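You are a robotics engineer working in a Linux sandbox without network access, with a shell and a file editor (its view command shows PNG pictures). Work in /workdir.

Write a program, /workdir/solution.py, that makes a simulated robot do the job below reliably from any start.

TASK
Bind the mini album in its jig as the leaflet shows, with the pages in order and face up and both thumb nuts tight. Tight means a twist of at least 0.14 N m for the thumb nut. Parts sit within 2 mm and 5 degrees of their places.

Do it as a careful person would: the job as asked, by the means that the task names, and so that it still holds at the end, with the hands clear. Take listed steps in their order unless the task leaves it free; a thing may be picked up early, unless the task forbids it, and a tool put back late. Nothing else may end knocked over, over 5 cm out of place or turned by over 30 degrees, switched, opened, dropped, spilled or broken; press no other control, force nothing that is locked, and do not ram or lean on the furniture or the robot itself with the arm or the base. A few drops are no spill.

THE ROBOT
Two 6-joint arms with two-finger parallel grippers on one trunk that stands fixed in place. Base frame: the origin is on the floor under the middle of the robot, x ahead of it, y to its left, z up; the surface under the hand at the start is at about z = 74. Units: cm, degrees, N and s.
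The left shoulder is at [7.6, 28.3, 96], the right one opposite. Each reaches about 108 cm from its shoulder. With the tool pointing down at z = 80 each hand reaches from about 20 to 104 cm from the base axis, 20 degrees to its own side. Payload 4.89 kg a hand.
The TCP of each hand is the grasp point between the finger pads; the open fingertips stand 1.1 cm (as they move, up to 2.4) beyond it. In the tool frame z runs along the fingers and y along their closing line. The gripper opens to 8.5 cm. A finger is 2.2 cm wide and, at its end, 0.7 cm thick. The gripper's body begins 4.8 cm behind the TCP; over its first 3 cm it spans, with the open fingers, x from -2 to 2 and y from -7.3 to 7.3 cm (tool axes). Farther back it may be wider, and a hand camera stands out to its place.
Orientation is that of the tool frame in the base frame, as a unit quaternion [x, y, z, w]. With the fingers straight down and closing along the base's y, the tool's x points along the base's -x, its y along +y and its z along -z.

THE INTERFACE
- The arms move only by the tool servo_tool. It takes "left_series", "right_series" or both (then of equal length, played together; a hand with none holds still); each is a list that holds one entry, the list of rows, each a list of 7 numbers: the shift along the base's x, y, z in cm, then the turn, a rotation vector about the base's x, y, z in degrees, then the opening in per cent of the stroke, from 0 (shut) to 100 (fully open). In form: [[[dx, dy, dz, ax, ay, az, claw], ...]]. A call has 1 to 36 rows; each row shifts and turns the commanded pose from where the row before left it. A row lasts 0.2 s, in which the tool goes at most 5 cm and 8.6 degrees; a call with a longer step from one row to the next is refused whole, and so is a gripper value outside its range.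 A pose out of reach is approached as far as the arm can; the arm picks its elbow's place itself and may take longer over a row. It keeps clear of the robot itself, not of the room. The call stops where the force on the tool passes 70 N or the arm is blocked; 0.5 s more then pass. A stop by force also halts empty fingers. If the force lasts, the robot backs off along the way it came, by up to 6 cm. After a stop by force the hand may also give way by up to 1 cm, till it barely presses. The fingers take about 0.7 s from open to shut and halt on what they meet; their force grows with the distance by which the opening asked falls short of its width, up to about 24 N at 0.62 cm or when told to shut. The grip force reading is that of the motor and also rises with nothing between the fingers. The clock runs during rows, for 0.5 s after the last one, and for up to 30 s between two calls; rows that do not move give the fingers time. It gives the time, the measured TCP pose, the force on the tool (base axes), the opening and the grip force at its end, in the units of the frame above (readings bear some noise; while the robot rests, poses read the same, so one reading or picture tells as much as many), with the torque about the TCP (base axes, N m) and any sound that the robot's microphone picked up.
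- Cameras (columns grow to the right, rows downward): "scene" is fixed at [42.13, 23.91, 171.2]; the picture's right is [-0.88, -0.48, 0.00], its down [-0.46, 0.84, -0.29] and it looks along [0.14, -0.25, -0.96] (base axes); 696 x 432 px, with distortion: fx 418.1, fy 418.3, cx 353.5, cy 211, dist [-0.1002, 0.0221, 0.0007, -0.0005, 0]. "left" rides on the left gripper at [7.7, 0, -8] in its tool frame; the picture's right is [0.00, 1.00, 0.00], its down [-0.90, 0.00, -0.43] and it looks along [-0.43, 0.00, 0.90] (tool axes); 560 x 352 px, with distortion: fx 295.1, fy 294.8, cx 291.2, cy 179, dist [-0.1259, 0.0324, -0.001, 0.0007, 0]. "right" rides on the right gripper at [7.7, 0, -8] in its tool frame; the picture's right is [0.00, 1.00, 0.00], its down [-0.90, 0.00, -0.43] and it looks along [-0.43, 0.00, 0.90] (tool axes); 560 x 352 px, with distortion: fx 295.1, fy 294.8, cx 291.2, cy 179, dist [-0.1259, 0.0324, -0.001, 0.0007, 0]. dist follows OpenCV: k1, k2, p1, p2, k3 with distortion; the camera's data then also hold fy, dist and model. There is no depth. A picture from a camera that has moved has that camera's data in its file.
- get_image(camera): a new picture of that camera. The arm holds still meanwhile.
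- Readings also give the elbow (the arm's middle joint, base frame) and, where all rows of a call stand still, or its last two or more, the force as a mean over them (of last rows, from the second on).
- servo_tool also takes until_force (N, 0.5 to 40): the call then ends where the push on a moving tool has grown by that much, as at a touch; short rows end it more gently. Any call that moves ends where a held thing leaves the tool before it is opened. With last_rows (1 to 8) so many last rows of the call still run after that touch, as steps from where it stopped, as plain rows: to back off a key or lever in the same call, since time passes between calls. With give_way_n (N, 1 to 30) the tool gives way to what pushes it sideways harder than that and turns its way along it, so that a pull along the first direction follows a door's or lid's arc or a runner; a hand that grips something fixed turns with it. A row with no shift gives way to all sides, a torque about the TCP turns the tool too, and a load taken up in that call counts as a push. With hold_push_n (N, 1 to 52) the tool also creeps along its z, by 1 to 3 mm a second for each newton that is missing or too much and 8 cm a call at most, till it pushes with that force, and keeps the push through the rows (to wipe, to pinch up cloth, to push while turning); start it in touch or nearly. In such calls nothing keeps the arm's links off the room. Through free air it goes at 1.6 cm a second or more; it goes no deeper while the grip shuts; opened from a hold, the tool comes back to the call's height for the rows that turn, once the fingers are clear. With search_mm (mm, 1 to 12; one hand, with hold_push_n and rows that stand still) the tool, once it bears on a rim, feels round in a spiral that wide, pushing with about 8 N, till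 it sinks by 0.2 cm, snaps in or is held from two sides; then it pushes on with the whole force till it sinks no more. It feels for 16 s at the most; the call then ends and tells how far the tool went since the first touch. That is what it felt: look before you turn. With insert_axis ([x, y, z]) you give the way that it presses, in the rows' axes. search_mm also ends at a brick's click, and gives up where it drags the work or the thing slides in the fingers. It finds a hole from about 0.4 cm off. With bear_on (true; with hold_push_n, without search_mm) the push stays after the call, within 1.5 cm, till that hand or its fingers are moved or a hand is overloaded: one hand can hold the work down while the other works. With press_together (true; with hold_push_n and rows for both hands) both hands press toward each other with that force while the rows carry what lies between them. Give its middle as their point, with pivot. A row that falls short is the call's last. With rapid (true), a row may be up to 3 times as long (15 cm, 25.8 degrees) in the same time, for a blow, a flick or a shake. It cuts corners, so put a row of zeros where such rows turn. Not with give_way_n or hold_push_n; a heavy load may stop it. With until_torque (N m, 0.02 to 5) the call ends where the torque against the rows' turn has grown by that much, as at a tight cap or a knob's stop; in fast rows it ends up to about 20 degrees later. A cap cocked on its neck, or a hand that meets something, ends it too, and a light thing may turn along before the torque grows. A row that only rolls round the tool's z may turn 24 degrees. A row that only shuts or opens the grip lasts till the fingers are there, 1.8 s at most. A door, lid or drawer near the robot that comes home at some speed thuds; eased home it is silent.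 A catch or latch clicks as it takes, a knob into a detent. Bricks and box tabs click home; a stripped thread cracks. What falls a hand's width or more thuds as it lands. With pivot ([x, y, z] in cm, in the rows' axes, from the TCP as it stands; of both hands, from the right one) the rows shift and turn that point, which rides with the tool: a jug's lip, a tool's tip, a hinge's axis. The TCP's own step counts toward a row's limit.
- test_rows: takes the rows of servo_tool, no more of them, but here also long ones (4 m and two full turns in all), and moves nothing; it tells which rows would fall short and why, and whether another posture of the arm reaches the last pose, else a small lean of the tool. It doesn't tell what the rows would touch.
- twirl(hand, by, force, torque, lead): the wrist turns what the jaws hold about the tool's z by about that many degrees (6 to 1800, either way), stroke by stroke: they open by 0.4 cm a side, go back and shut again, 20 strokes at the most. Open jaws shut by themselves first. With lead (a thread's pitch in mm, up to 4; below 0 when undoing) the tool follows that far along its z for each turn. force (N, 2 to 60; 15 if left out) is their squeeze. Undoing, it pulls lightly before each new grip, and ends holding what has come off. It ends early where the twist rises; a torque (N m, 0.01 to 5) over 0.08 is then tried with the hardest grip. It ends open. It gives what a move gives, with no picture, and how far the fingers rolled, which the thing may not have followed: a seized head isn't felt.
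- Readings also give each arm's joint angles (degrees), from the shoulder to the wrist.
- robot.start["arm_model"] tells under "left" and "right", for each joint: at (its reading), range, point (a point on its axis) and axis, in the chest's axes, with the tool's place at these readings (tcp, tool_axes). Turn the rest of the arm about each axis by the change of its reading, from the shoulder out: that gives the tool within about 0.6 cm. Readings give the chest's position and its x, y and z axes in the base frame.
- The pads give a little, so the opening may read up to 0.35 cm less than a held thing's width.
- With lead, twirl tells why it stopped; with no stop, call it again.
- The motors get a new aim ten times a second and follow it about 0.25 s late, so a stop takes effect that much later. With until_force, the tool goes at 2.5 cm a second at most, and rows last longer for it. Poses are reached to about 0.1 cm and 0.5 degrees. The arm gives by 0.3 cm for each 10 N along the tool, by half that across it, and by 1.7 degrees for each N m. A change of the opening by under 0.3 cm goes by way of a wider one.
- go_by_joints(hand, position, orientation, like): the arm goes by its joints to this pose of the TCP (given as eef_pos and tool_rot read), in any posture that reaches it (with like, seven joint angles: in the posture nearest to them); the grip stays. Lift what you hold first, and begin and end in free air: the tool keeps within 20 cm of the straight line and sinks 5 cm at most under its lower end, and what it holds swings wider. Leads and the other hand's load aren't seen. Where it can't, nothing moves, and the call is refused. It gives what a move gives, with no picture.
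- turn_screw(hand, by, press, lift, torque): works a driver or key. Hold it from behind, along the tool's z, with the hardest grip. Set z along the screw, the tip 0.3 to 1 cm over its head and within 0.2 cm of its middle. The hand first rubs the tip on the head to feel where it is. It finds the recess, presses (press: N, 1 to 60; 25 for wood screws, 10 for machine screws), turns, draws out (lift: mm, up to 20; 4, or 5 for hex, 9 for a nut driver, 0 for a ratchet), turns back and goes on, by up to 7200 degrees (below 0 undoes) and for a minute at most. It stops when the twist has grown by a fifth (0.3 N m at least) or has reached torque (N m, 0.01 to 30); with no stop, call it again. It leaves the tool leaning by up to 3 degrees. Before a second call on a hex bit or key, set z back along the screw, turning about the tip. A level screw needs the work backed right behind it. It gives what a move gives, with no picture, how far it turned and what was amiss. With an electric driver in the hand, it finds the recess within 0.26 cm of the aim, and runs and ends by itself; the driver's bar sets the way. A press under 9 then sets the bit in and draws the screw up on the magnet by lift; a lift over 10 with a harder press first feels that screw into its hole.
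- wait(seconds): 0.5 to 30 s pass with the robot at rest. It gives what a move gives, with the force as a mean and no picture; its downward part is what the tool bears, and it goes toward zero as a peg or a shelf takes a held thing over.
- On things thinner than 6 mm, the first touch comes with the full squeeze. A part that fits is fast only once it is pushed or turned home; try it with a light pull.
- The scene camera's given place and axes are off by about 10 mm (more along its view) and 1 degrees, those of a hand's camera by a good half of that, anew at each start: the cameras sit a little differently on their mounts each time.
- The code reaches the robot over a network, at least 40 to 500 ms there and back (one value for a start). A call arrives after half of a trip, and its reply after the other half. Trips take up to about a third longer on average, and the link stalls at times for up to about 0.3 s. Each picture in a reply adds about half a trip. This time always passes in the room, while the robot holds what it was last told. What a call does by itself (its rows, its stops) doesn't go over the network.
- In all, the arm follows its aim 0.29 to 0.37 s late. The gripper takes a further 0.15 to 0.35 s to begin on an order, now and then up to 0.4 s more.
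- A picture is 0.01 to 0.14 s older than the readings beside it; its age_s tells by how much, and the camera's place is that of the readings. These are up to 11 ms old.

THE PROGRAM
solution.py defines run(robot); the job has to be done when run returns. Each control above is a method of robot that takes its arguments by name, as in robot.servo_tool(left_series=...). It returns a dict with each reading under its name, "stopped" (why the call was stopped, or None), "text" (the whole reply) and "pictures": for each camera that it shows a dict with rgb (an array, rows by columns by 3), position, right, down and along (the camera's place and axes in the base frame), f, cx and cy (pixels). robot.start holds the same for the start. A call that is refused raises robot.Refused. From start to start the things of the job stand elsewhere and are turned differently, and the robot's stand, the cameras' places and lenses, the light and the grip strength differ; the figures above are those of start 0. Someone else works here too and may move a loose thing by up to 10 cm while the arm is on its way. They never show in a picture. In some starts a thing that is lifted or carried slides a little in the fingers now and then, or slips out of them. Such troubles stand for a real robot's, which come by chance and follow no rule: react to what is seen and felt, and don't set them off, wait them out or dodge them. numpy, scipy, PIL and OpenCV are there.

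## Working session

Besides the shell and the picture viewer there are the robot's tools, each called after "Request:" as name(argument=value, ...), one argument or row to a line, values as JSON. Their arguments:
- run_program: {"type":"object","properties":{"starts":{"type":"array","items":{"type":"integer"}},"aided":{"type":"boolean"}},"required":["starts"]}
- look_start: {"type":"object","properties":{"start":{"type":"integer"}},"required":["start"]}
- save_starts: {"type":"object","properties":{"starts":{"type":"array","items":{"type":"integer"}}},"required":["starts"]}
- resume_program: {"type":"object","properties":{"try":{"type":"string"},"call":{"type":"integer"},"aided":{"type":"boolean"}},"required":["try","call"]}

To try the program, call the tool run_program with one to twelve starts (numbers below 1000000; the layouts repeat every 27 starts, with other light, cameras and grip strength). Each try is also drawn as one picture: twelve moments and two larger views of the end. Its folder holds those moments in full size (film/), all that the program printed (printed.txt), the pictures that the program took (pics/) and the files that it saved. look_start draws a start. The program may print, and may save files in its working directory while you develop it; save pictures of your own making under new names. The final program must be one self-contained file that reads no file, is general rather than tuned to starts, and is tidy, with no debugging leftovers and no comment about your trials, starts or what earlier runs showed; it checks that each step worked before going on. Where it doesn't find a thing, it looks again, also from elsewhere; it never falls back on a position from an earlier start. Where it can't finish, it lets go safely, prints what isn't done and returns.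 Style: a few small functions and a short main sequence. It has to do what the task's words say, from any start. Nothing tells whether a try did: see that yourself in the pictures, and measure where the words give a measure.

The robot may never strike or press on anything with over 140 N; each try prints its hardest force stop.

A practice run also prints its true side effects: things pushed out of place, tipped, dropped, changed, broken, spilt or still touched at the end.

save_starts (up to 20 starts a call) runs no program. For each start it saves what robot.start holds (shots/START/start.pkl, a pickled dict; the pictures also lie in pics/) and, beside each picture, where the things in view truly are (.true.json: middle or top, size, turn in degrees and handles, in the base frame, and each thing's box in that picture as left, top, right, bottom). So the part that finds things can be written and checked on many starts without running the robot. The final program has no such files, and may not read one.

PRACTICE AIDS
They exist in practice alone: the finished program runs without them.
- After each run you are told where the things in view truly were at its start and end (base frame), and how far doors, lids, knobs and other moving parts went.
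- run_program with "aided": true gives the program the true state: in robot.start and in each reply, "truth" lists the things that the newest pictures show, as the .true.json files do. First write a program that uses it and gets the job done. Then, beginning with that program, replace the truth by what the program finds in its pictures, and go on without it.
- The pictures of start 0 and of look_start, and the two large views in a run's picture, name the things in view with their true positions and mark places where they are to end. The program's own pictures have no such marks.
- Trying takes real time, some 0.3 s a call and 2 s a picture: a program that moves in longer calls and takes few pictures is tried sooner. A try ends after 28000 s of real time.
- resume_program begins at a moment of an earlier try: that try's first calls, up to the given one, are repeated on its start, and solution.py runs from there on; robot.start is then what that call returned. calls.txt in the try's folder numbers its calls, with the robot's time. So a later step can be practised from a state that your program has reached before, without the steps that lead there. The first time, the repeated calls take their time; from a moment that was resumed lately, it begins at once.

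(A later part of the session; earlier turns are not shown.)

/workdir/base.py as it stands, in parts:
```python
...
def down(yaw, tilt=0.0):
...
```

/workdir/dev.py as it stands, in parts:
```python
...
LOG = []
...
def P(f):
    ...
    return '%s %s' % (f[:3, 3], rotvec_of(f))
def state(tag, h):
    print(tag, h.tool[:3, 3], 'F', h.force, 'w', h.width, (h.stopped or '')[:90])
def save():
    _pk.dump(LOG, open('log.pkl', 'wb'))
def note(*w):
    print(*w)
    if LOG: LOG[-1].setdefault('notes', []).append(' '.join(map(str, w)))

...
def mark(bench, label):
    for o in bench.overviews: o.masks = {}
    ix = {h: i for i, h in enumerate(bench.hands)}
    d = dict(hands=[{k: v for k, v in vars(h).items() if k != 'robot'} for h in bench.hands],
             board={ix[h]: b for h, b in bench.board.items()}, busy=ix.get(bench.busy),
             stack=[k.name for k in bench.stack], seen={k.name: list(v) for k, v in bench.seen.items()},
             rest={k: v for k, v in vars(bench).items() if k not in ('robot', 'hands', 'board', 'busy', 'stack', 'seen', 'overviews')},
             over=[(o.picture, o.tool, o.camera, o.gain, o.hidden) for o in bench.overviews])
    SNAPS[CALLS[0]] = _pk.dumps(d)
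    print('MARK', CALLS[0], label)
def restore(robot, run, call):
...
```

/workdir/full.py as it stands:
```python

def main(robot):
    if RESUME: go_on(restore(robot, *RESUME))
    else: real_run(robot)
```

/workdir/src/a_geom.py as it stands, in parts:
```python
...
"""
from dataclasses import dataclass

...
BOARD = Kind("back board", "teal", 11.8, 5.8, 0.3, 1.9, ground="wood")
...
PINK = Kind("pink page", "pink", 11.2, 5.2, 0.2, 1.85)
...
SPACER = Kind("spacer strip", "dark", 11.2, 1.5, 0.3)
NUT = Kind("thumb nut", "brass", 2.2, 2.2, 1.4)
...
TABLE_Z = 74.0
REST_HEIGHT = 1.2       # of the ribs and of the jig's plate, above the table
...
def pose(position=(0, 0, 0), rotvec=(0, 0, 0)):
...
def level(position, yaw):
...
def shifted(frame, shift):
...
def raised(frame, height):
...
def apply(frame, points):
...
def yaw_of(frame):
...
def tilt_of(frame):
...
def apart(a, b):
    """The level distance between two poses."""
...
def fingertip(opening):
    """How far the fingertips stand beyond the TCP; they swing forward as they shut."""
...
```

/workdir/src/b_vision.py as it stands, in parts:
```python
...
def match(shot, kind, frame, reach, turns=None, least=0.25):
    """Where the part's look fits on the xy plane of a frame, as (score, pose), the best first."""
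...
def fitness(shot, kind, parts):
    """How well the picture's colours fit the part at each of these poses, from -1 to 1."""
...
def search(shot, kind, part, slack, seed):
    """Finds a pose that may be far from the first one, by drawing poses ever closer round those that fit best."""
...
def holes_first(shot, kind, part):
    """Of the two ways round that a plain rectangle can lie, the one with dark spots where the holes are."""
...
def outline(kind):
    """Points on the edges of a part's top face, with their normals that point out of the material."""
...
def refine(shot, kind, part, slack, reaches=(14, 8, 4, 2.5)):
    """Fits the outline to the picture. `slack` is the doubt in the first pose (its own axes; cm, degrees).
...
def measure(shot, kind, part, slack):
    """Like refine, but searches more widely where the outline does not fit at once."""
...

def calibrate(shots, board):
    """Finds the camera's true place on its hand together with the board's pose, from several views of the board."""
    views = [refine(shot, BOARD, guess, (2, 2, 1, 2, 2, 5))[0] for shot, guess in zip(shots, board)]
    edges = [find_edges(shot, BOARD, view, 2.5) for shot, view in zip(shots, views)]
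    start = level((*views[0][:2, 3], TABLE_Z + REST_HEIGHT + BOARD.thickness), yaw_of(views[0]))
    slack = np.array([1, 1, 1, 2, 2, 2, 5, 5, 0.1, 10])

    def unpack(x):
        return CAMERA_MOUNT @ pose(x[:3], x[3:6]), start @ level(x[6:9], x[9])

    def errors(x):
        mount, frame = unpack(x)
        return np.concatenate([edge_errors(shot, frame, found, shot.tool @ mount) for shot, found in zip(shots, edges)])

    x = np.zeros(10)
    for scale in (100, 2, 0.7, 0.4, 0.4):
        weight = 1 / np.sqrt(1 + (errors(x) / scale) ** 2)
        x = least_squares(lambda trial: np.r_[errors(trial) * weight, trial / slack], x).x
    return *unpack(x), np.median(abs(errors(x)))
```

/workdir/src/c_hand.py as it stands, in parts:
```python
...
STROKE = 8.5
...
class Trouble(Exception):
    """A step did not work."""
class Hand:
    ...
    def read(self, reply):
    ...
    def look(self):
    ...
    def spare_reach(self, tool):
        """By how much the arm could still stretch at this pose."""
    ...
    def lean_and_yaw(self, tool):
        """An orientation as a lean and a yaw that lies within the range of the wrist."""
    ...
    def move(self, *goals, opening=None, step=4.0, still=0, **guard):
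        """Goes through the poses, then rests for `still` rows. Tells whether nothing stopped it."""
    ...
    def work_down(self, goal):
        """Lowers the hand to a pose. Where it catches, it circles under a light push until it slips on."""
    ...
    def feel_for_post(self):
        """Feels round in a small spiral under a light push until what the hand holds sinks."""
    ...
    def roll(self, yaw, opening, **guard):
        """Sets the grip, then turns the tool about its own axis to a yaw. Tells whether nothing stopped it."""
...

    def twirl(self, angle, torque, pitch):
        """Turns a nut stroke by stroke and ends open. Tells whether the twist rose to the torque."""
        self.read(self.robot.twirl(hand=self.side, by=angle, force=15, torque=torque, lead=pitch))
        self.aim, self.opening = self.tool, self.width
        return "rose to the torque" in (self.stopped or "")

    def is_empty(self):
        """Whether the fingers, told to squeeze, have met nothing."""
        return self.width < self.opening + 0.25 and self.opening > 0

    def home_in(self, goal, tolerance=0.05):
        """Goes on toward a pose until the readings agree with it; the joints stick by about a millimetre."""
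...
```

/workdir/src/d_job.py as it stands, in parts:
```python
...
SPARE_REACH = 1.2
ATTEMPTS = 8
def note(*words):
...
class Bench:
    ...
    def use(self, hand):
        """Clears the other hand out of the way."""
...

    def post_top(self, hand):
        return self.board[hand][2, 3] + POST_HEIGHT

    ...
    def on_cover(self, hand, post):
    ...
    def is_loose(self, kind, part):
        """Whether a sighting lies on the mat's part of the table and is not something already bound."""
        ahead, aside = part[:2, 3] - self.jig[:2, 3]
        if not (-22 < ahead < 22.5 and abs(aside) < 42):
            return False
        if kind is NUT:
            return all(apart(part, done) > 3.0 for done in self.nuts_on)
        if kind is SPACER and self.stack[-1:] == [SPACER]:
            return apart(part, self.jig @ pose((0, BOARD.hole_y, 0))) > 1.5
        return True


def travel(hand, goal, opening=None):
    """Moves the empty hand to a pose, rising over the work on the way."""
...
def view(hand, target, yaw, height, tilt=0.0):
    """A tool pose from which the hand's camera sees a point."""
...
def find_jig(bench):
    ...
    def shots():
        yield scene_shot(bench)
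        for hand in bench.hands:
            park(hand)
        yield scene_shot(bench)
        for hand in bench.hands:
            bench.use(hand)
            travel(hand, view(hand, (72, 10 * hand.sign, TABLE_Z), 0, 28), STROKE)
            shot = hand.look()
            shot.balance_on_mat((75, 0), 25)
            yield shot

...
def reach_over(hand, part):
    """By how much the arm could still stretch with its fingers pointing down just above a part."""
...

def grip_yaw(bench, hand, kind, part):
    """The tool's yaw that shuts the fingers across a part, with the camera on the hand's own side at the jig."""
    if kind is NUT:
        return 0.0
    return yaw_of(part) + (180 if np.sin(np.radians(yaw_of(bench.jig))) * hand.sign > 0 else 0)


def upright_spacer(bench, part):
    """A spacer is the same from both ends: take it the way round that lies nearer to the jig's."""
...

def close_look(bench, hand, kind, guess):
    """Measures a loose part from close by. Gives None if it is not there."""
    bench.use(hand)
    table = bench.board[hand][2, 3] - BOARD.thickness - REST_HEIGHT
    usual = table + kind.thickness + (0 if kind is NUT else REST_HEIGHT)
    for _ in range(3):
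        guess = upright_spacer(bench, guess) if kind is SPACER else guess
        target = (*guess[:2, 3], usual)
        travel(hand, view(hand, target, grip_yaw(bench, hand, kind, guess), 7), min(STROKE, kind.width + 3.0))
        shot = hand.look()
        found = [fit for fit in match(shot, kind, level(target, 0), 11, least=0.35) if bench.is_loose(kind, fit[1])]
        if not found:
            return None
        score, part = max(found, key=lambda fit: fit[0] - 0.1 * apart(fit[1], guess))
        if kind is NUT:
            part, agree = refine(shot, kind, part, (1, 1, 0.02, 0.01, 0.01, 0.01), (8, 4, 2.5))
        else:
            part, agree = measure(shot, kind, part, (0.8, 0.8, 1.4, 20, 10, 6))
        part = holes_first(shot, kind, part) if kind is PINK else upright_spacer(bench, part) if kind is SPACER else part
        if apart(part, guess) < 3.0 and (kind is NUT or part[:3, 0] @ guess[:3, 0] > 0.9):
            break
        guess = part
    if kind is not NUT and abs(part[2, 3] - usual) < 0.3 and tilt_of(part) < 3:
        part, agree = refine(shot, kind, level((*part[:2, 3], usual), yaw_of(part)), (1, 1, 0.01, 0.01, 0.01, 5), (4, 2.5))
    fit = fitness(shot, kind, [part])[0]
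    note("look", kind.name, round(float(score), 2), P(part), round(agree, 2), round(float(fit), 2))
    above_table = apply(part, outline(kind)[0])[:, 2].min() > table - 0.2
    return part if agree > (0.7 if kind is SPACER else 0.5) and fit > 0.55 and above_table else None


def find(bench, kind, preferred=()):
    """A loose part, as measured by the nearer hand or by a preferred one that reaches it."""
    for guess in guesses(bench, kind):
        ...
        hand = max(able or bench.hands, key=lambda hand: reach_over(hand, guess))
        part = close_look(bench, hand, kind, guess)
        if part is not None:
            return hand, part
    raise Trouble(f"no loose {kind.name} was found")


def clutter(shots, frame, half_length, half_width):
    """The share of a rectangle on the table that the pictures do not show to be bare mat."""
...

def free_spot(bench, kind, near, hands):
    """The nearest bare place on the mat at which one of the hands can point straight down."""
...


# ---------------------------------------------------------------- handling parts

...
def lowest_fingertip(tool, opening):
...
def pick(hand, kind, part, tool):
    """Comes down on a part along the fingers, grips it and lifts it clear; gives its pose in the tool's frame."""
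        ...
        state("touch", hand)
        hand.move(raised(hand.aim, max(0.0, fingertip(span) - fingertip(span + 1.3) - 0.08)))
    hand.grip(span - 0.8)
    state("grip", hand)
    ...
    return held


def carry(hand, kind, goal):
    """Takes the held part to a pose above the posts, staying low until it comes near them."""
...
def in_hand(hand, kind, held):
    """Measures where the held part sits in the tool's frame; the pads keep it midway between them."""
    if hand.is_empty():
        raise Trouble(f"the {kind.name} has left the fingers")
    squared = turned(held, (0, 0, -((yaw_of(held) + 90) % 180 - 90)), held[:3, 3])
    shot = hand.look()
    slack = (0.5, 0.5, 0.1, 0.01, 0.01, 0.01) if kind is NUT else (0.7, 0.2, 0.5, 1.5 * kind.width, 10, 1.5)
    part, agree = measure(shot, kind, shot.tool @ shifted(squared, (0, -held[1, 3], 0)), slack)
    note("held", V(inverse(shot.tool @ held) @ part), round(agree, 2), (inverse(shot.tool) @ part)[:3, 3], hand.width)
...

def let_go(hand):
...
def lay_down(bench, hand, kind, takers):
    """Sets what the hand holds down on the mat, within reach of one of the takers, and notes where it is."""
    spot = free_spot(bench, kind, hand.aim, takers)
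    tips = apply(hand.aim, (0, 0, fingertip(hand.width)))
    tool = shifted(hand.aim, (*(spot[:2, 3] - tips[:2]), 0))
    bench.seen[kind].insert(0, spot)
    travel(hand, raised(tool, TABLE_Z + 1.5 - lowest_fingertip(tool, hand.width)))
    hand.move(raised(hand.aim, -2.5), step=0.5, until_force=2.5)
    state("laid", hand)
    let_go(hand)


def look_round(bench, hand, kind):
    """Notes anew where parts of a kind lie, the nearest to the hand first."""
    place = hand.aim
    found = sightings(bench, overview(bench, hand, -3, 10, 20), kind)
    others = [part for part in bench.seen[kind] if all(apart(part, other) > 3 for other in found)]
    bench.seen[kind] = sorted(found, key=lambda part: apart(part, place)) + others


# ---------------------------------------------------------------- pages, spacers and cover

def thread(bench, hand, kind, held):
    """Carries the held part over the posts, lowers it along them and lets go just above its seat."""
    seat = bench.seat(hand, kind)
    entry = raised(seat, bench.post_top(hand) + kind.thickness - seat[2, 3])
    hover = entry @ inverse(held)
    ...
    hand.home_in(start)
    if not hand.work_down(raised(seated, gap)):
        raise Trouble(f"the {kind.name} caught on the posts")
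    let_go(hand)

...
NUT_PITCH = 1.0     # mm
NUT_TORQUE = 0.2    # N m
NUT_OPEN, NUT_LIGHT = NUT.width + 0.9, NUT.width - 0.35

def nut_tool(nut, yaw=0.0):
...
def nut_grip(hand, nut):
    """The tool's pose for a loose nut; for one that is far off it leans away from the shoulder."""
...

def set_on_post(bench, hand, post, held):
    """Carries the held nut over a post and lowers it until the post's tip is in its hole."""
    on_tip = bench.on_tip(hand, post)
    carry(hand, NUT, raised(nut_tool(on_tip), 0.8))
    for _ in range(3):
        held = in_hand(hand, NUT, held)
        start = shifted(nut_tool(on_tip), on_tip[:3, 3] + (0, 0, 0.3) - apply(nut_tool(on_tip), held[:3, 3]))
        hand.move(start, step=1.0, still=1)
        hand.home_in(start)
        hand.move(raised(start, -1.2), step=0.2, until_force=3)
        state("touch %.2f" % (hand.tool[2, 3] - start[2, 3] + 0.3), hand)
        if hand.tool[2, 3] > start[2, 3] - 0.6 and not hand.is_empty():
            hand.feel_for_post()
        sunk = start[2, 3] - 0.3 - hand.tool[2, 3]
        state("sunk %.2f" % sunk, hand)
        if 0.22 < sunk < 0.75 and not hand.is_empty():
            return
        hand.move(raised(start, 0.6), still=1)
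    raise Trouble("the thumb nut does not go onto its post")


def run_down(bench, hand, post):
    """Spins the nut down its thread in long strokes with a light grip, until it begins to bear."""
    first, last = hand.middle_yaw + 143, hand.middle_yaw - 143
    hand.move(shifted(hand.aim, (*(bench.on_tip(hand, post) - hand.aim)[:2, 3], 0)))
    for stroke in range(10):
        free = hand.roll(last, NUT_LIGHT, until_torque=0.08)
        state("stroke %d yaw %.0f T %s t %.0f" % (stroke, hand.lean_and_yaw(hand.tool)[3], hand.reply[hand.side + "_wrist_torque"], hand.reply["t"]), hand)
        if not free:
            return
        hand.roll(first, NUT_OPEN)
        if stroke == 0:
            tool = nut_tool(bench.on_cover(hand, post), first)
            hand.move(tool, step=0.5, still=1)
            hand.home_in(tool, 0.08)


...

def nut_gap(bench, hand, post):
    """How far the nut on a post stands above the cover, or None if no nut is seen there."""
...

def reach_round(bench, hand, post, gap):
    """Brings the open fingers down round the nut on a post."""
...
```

View /workdir/my/a.png

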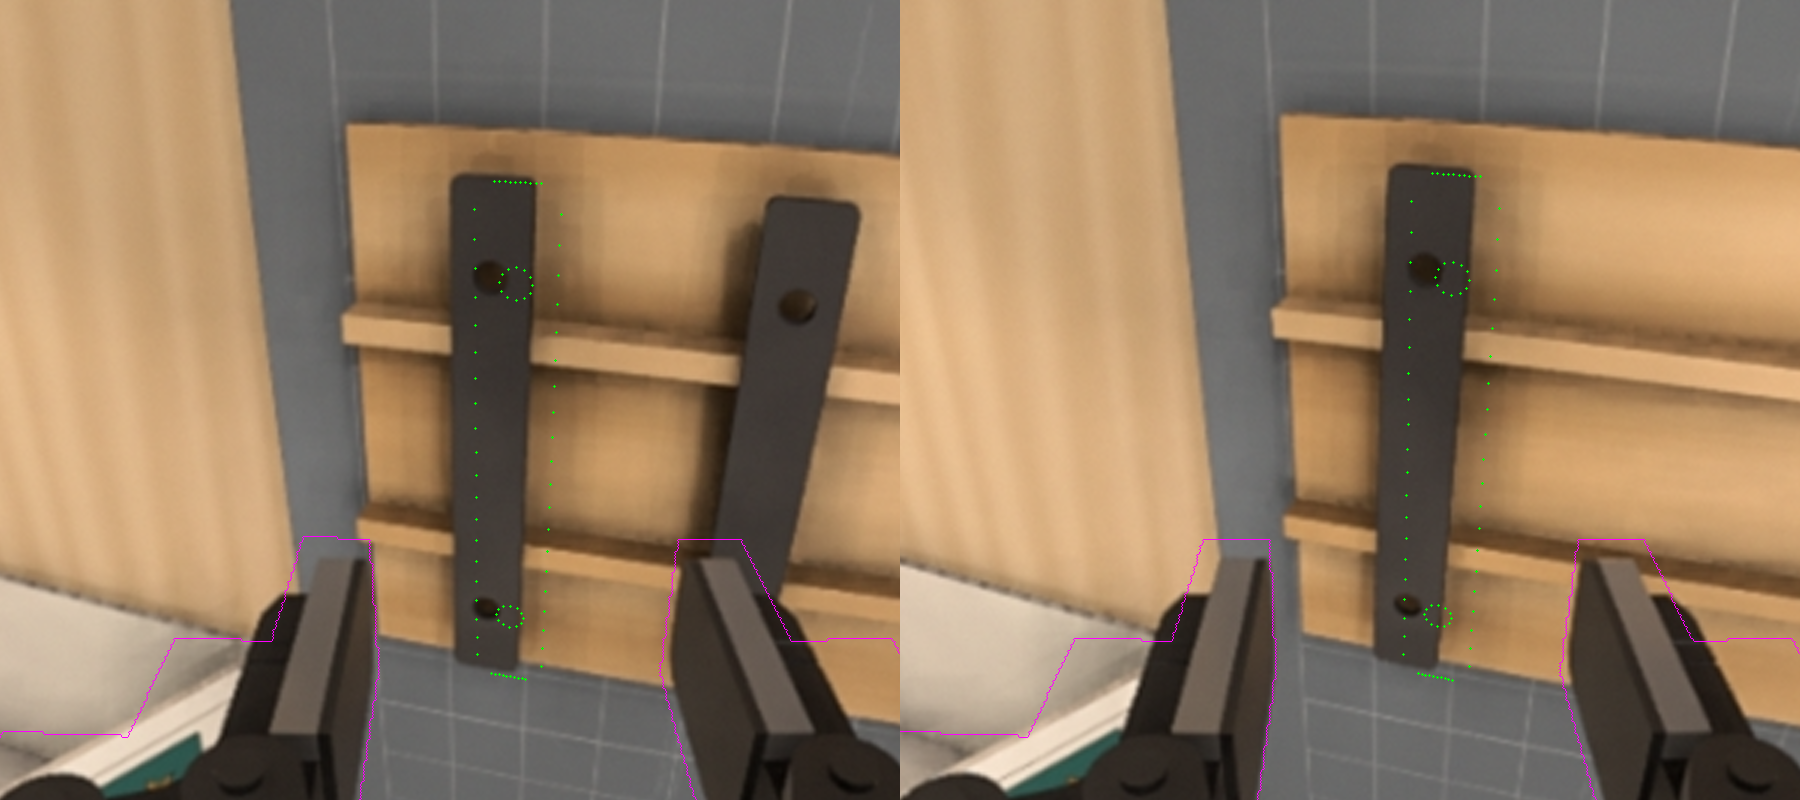

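```bash
cd /workdir && python3 - <<'E'
p='src/d_job.py'; s=open(p).read()
def rep(a,b,cnt=1):
    global s
    assert s.count(a)>=1,a
    s=s.replace(a,b)
def between(a,b,new):
    global s
    i=s.index(a); j=s.index(b,i) if b else len(s)
    s=s[:i]+new+s[j:]

between('def close_look','def find(', '''def locate_flat(bench, hand, kind, guess):
    """Measures a loose page, spacer or cover from close by. Gives None if it is not there."""
    table = bench.table(hand)
    for _ in range(3):
        guess = upright_spacer(bench, guess) if kind is SPACER else guess
        target = (*guess[:2, 3], table + REST_HEIGHT + kind.thickness)
        travel(hand, view(hand, target, grip_yaw(bench, hand, guess), 7), min(STROKE, kind.width + 3.0))
        shot = hand.look()
        part = best_match(bench, shot, kind, target)
        if part is None:
            return None
        part, agree = measure(shot, kind, part, (0.8, 0.8, 1.4, 20, 10, 6))
        part = holes_first(shot, kind, part) if kind is PINK else upright_spacer(bench, part) if kind is SPACER else part
        if apart(part, guess) < 3.0 and part[:3, 0] @ guess[:3, 0] > 0.9:
            break
        guess = part
    for top in (table + kind.thickness, target[2]):
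        if abs(part[2, 3] - top) < 0.3 and tilt_of(part) < 3:
            part, agree = refine(shot, kind, level((*part[:2, 3], top), yaw_of(part)), (1, 1, 0.01, 0.01, 0.01, 5), (4, 2.5))
    fit = fitness(shot, kind, [part])[0]
    note("look", kind.name, P(part), round(agree, 2), round(float(fit), 2))
    above_table = apply(part, outline(kind)[0])[:, 2].min() > table - 0.2
    return part if agree > (0.7 if kind is SPACER else 0.5) and fit > 0.55 and above_table else None


def locate_nut(bench, hand, guess):
    """Measures a loose nut from two sides, which also gives its height. Gives None if it is not there."""
    shots, tops = [], []
    for aside, tilt in ((7, 0), (0, 0)):
        target = (*guess[:2, 3], bench.table(hand) + NUT.thickness)
        travel(hand, view(hand, np.add(target, (0, aside * hand.sign, 0)), 0, 8, tilt), STROKE)
        shots.append(hand.look())
        guess = best_match(bench, shots[-1], NUT, target)
        if guess is None:
            return None
        tops.append(refine(shots[-1], NUT, guess, (1, 1, 1, 0.01, 0.01, 0.01), (8, 4, 2.5))[0][:3, 3])
    nut, agree = refine(shots[-1], NUT, pose(triangulate(shots, tops)), (1, 1, 0.02, 0.01, 0.01, 0.01), (4, 2.5))
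    fit = fitness(shots[-1], NUT, [nut])[0]
    note("look", NUT.name, P(nut), round(agree, 2), round(float(fit), 2))
    return nut if agree > 0.5 and fit > 0.55 and nut[2, 3] > target[2] - 0.4 else None


''')
rep('''def locate_flat(''','''def best_match(bench, shot, kind, target):
    """The sighting of a loose part that fits best and lies nearest to where it is expected."""
    expected = level(target, 0)
    found = [fit for fit in match(shot, kind, expected, 11, least=0.35) if bench.is_loose(kind, fit[1])]
    return max(found, key=lambda fit: fit[0] - 0.1 * apart(fit[1], expected))[1] if found else None


def locate_flat(''')
rep('''        part = close_look(bench, hand, kind, guess)
''','''        bench.use(hand)
        part = locate_nut(bench, hand, guess) if kind is NUT else locate_flat(bench, hand, kind, guess)
''')
rep('''def grip_yaw(bench, hand, kind, part):''','''def grip_yaw(bench, hand, part):''')
rep('''    if kind is NUT:
        return 0.0
    return yaw_of(part) + (180''','''    return yaw_of(part) + (180''')
rep('grip_yaw(bench, hand, kind, part)','grip_yaw(bench, hand, part)')
rep('''    def post_top(self, hand):''','''    def table(self, hand):
        return self.board[hand][2, 3] - BOARD.thickness - REST_HEIGHT

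    def post_top(self, hand):''')
between('def free_spot','# ---------------------------------------------------------------- handling','''def free_spot(bench, hand, kind, takers):
    """The nearest bare place that the hand reaches as it now stands and at which a taker can point straight down.

    Gives the place and the tool's pose just above it."""
    tips = pose(apply(hand.aim, (0, 0, fingertip(hand.width))))
    low = raised(hand.aim, TABLE_Z + 1.5 - lowest_fingertip(hand.aim, hand.width))
    spots = [level((*(bench.jig[:2, 3] + (ahead, aside)), TABLE_Z), yaw_of(bench.jig))
             for ahead in range(-22, 17, 2) for aside in range(-30, 31, 2)]
    for spot in sorted(spots, key=lambda spot: apart(spot, tips)):
        tool = shifted(low, (*(spot - tips)[:2, 3], 0))
        if (min(hand.spare_reach(tool), max(reach_over(taker, spot) for taker in takers)) > SPARE_REACH + 1.5
                and clutter(bench.overviews, spot, kind.length / 2 + 2, kind.width / 2 + 2) < 0.01):
            return spot, tool
    raise Trouble("there is no free place on the mat")


''')
rep('''    spot = free_spot(bench, kind, hand.aim, takers)
    tips = apply(hand.aim, (0, 0, fingertip(hand.width)))
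    tool = shifted(hand.aim, (*(spot[:2, 3] - tips[:2]), 0))
    bench.seen[kind].insert(0, spot)
    travel(hand, raised(tool, TABLE_Z + 1.5 - lowest_fingertip(tool, hand.width)))
    hand.move(raised(hand.aim, -2.5), step=0.5, until_force=2.5)
''','''    spot, tool = free_spot(bench, hand, kind, takers)
    travel(hand, tool)
    hand.move(raised(tool, -2.5), step=0.5, until_force=2.5)
''')
rep('''    state("laid", hand)
    let_go(hand)
''','''    state("laid", hand)
    let_go(hand)
    bench.seen[kind].insert(0, spot)


def recover(bench, hand, kind, takers):
    """Frees the hand after a mishap. Tells whether it still had the part and has laid it down."""
    try:
        if not hand.is_empty():
            lay_down(bench, hand, kind, takers)
            return True
    except Trouble as trouble:
        note("TROUBLE", trouble)
        if not hand.is_empty():
            raise
    let_go(hand)
    return False
''')
rep('''        hand.move(raised(hand.aim, max(0.0, fingertip(span) - fingertip(span + 1.3) - 0.08)))
''','''        hand.move(raised(hand.aim, fingertip(span + 0.6) - fingertip(span + 1.3)), opening=span + 0.6, still=1)
        hand.move(tool, step=0.3, until_force=3)
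        state("touch again", hand)
''')
rep('''    slack = (0.5, 0.5, 0.1, 0.01, 0.01, 0.01) if kind is NUT else (0.7, 0.2, 0.5, 1.5 * kind.width, 10, 1.5)
''','''    slack = (0.7, 0.2, 0.5, 1.5 * kind.width, 10, 1.5)
''')
rep('''            if hand.is_empty():
                let_go(hand)
            else:
                lay_down(bench, hand, kind, [hand])
                continue
''','''            if recover(bench, hand, kind, [hand]):
                continue
''')
rep('''    if not hand.work_down(raised(seated, gap)):
        raise Trouble(f"the {kind.name} caught on the posts")
''','''    if not hand.work_down(raised(seated, gap)) and hand.tool[2, 3] > start[2, 3] - 0.75:
        raise Trouble(f"the holes of the {kind.name} miss the posts")
''')
between('def set_on_post','def nut_gap','''def set_on_post(bench, hand, post, held):
    """Lowers the held nut onto a post, feels for the post if it does not sink at once, and starts its thread."""
    on_tip = bench.on_tip(hand, post)
    tool = shifted(nut_tool(on_tip), on_tip[:3, 3] - apply(nut_tool(on_tip), held[:3, 3]))
    carry(hand, NUT, raised(tool, 1.1))
    hand.home_in(raised(tool, 1.1))
    hand.move(raised(tool, -0.9), step=0.25, until_force=3)
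    state("touch %.2f" % (hand.tool[2, 3] - tool[2, 3]), hand)
    if hand.is_empty():
        raise Trouble("the thumb nut has left the fingers")
    if hand.tool[2, 3] > tool[2, 3] - 0.3:
        hand.feel_for_post()
        state("sunk %.2f" % (hand.tool[2, 3] - tool[2, 3]), hand)
        hand.move(shifted(hand.aim, (*(on_tip - hand.aim)[:2, 3], 0)))
    hand.roll(hand.middle_yaw - HALF_STROKE, NUT_LIGHT, until_torque=0.1)
    let_go(hand)


def run_down(hand):
    """Spins the nut down its thread in long strokes with a light grip, until it begins to bear."""
    for stroke in range(9):
        free = hand.roll(hand.middle_yaw - HALF_STROKE, NUT_LIGHT, until_torque=0.08)
        state("stroke %d yaw %.0f T %s t %.0f" % (stroke, hand.lean_and_yaw(hand.tool)[3], hand.reply[hand.side + "_wrist_torque"], hand.reply["t"]), hand)
        if not free:
            return
        hand.roll(hand.middle_yaw + HALF_STROKE, NUT_OPEN)


def tighten(hand):
    """Twists the nut up to its torque, lets go and tells whether it got tight."""
    tight = any(hand.twirl(360, NUT_TORQUE, NUT_PITCH) >= NUT_TIGHT for _ in range(4))
    let_go(hand)
    return tight


''')
rep('''NUT_TORQUE = 0.2    # N m
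''','''NUT_TORQUE = 0.2    # N m; what is asked of the wrist
NUT_TIGHT = 0.16    # N m; what will do where the pads slip first
HALF_STROKE = 143   # degrees
''')
between('def reach_round',None,'''def reach_round(bench, hand, post):
    """Brings the open fingers down round the nut on a post."""
    bench.use(hand)
    tool = nut_tool(bench.on_cover(hand, post))
    travel(hand, raised(tool, 2.0), NUT_OPEN)
    hand.home_in(raised(tool, 2.0), 0.1)
    if not hand.move(tool, step=0.5, until_force=4):
        raise Trouble("the fingers do not pass round the thumb nut")
    hand.home_in(tool, 0.08)


def start_nut(bench, post):
    """Brings a loose nut onto a post. Gives the hand that did it."""
    spare = {hand: hand.spare_reach(nut_tool(bench.on_tip(hand, post))) for hand in bench.hands}
    turners = [hand for hand in bench.hands if spare[hand] >= min(SPARE_REACH, max(spare.values()))]
    for _ in range(ATTEMPTS):
        hand, nut = find(bench, NUT, turners)
        try:
            held = pick(hand, NUT, nut, nut_grip(hand, nut))
            if hand not in turners or tilt_of(hand.aim) > 0.5:
                lay_down(bench, hand, NUT, turners)
                continue
            set_on_post(bench, hand, post, held)
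        except Trouble as trouble:
            note("TROUBLE", trouble)
            if recover(bench, hand, NUT, turners):
                continue
        if hand in turners and nut_gap(bench, hand, post) is not None:
            return hand
        look_round(bench, hand, NUT)
    raise Trouble("no thumb nut got onto the post")


def fasten(bench, post):
    """Screws a nut onto a post until it is tight and seen to bear on the cover. Gives the hand that did it."""
    gap = None
    for _ in range(3):
        if gap is None:
            hand = start_nut(bench, post)
        reach_round(bench, hand, post)
        run_down(hand)
        tight = tighten(hand)
        gap = nut_gap(bench, hand, post)
        if tight and gap is not None and gap < 0.2:
            bench.nuts_on.append(bench.on_cover(hand, post))
            return hand
    raise Trouble("a thumb nut does not get tight")


def retighten(bench, hand, post):
    """The second nut may take load off the first, so that one is tried again."""
    reach_round(bench, hand, post)
    if not tighten(hand):
        raise Trouble("the first thumb nut does not get tight")
''')
open(p,'w').write(s)

p='src/c_hand.py'; s=open(p).read()
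between('    def twirl','    def is_empty','''    def twirl(self, angle, torque, pitch):
        """Turns a nut stroke by stroke and ends open. Gives the twist at which it stopped, or 0 if it did not."""
        self.read(self.robot.twirl(hand=self.side, by=angle, force=30, torque=torque, lead=pitch))
        self.aim, self.opening = self.tool, self.width
        state("twirl %s t %.0f" % (self.reply["fingers rolled"], self.reply["t"]), self)
        slip = re.search(r"at about ([0-9.]+) N m", self.stopped or "")
        return float(slip[1]) if slip else torque * ("rose to the torque" in (self.stopped or ""))

''')
open(p,'w').write(s)
p='src/a_geom.py'; s=open(p).read()
rep('from dataclasses import','import re\nfrom dataclasses import')
open(p,'w').write(s)
p='src/b_vision.py'; s=open(p).read()
rep('''def calibrate(''','''def triangulate(shots, points):
    """Where the lines of sight meet that run from each shot's camera through its point."""
    eyes = [shot.camera[:3, 3] for shot in shots]
    across = [np.eye(3) - np.outer(ray, ray) / (ray @ ray) for ray in np.subtract(points, eyes)]
    return np.linalg.solve(sum(across), sum(matrix @ eye for matrix, eye in zip(across, eyes)))


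def calibrate(''')
open(p,'w').write(s)
p='dev.py'; s=open(p).read()
rep('''def state(tag, h):
    print(tag,''','''NOTES = []
def say(*w): NOTES.append(' '.join(map(str, w)))
def state(tag, h):
    say(tag,''')
rep('''    print(*w)
    if LOG''','''    say(*w)
    if w[0] == 'TROUBLE': print(str(w[1])[:70])
    if LOG''')
rep("    print('MARK'","    say('MARK'")
rep("    _pk.dump(LOG, open('log.pkl', 'wb'))","    _pk.dump(LOG, open('log.pkl', 'wb')); open('notes.txt', 'w').write('\\n'.join(NOTES) + '\\n')")
open(p,'w').write(s)
E
cat > sum.py <<'E'
import sys,re,glob
for r in sorted(glob.glob('/workdir/runs/'+sys.argv[1]+'*')):
    print('==',r.split('/')[-1]); cur=''; odd=False
    full=len(sys.argv)>2
    def flush():
        if cur and (odd or full): print(cur)
    for l in open(r+'/notes.txt'):
        l=l.strip(); n=[float(x) for x in re.findall(r'-?\d+\.?\d*',l)]
        if l.startswith('MARK'): flush(); cur='@%s %s'%(l.split()[1],' '.join(l.split()[2:4])); odd=False; looks=0
        elif not cur:
            if l.startswith('mount') and n[-1]>0.25: print(l)
        elif l.startswith('look'):
            cur+=' | look [%.1f %.1f %.2f y%.0f t%.0f] a%.2f f%.2f'%tuple(n[-7:]); looks+=1; odd|=n[-2]<0.8 or (looks>1 and 'nut' not in l) or n[-3]>1
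        elif l.startswith('held'): cur+=' held %.1f %.1f %.1f r%.0f %.0f a%.2f'%(*n[:5],n[6]); odd|=max(map(abs,n[:3]))>0.3 or n[6]<0.6
        elif l.startswith('gap'): cur+=' gap%.1f t%.0f'%(n[0],n[1])
        elif l.startswith('work'): cur+=' w%.1f'%n[0]
        elif l.startswith('stack'): cur+=' st z%.2f r%.0f %.0f a%.2f f%.2f'%(n[2],n[3],n[4],n[6],n[7]); odd|=n[2]>0.3 or n[6]<0.6 or n[7]<0.65
        elif l.startswith('TROU'): cur+=' !!'+l[8:60]; odd=True
        elif l.startswith('SHORT'): cur+=' SHORT'; odd=True
        elif l.startswith('nut '): cur+=' nut z%.2f a%.2f f%.2f'%(n[2],n[6],n[7]); odd|=n[6]<0.7
        elif l.startswith('twirl'): cur+=' tw%.0f%s'%(n[0],'' if 'rose' in l else '?'+l[-10:]); odd|='rose' not in l or n[0]>100
        elif l.startswith('stroke'): cur+='.'
        elif l.startswith(('touch','sunk','laid')): cur+=' '+l[:11].split('[')[0].strip(); odd|=l.startswith(('sunk','touch [','touch a'))
        elif l.startswith('x '): cur+=' <'+l[2:]+'>'; odd=True
    flush()
E
./build.sh full.py
```

```text
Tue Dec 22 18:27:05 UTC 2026
```

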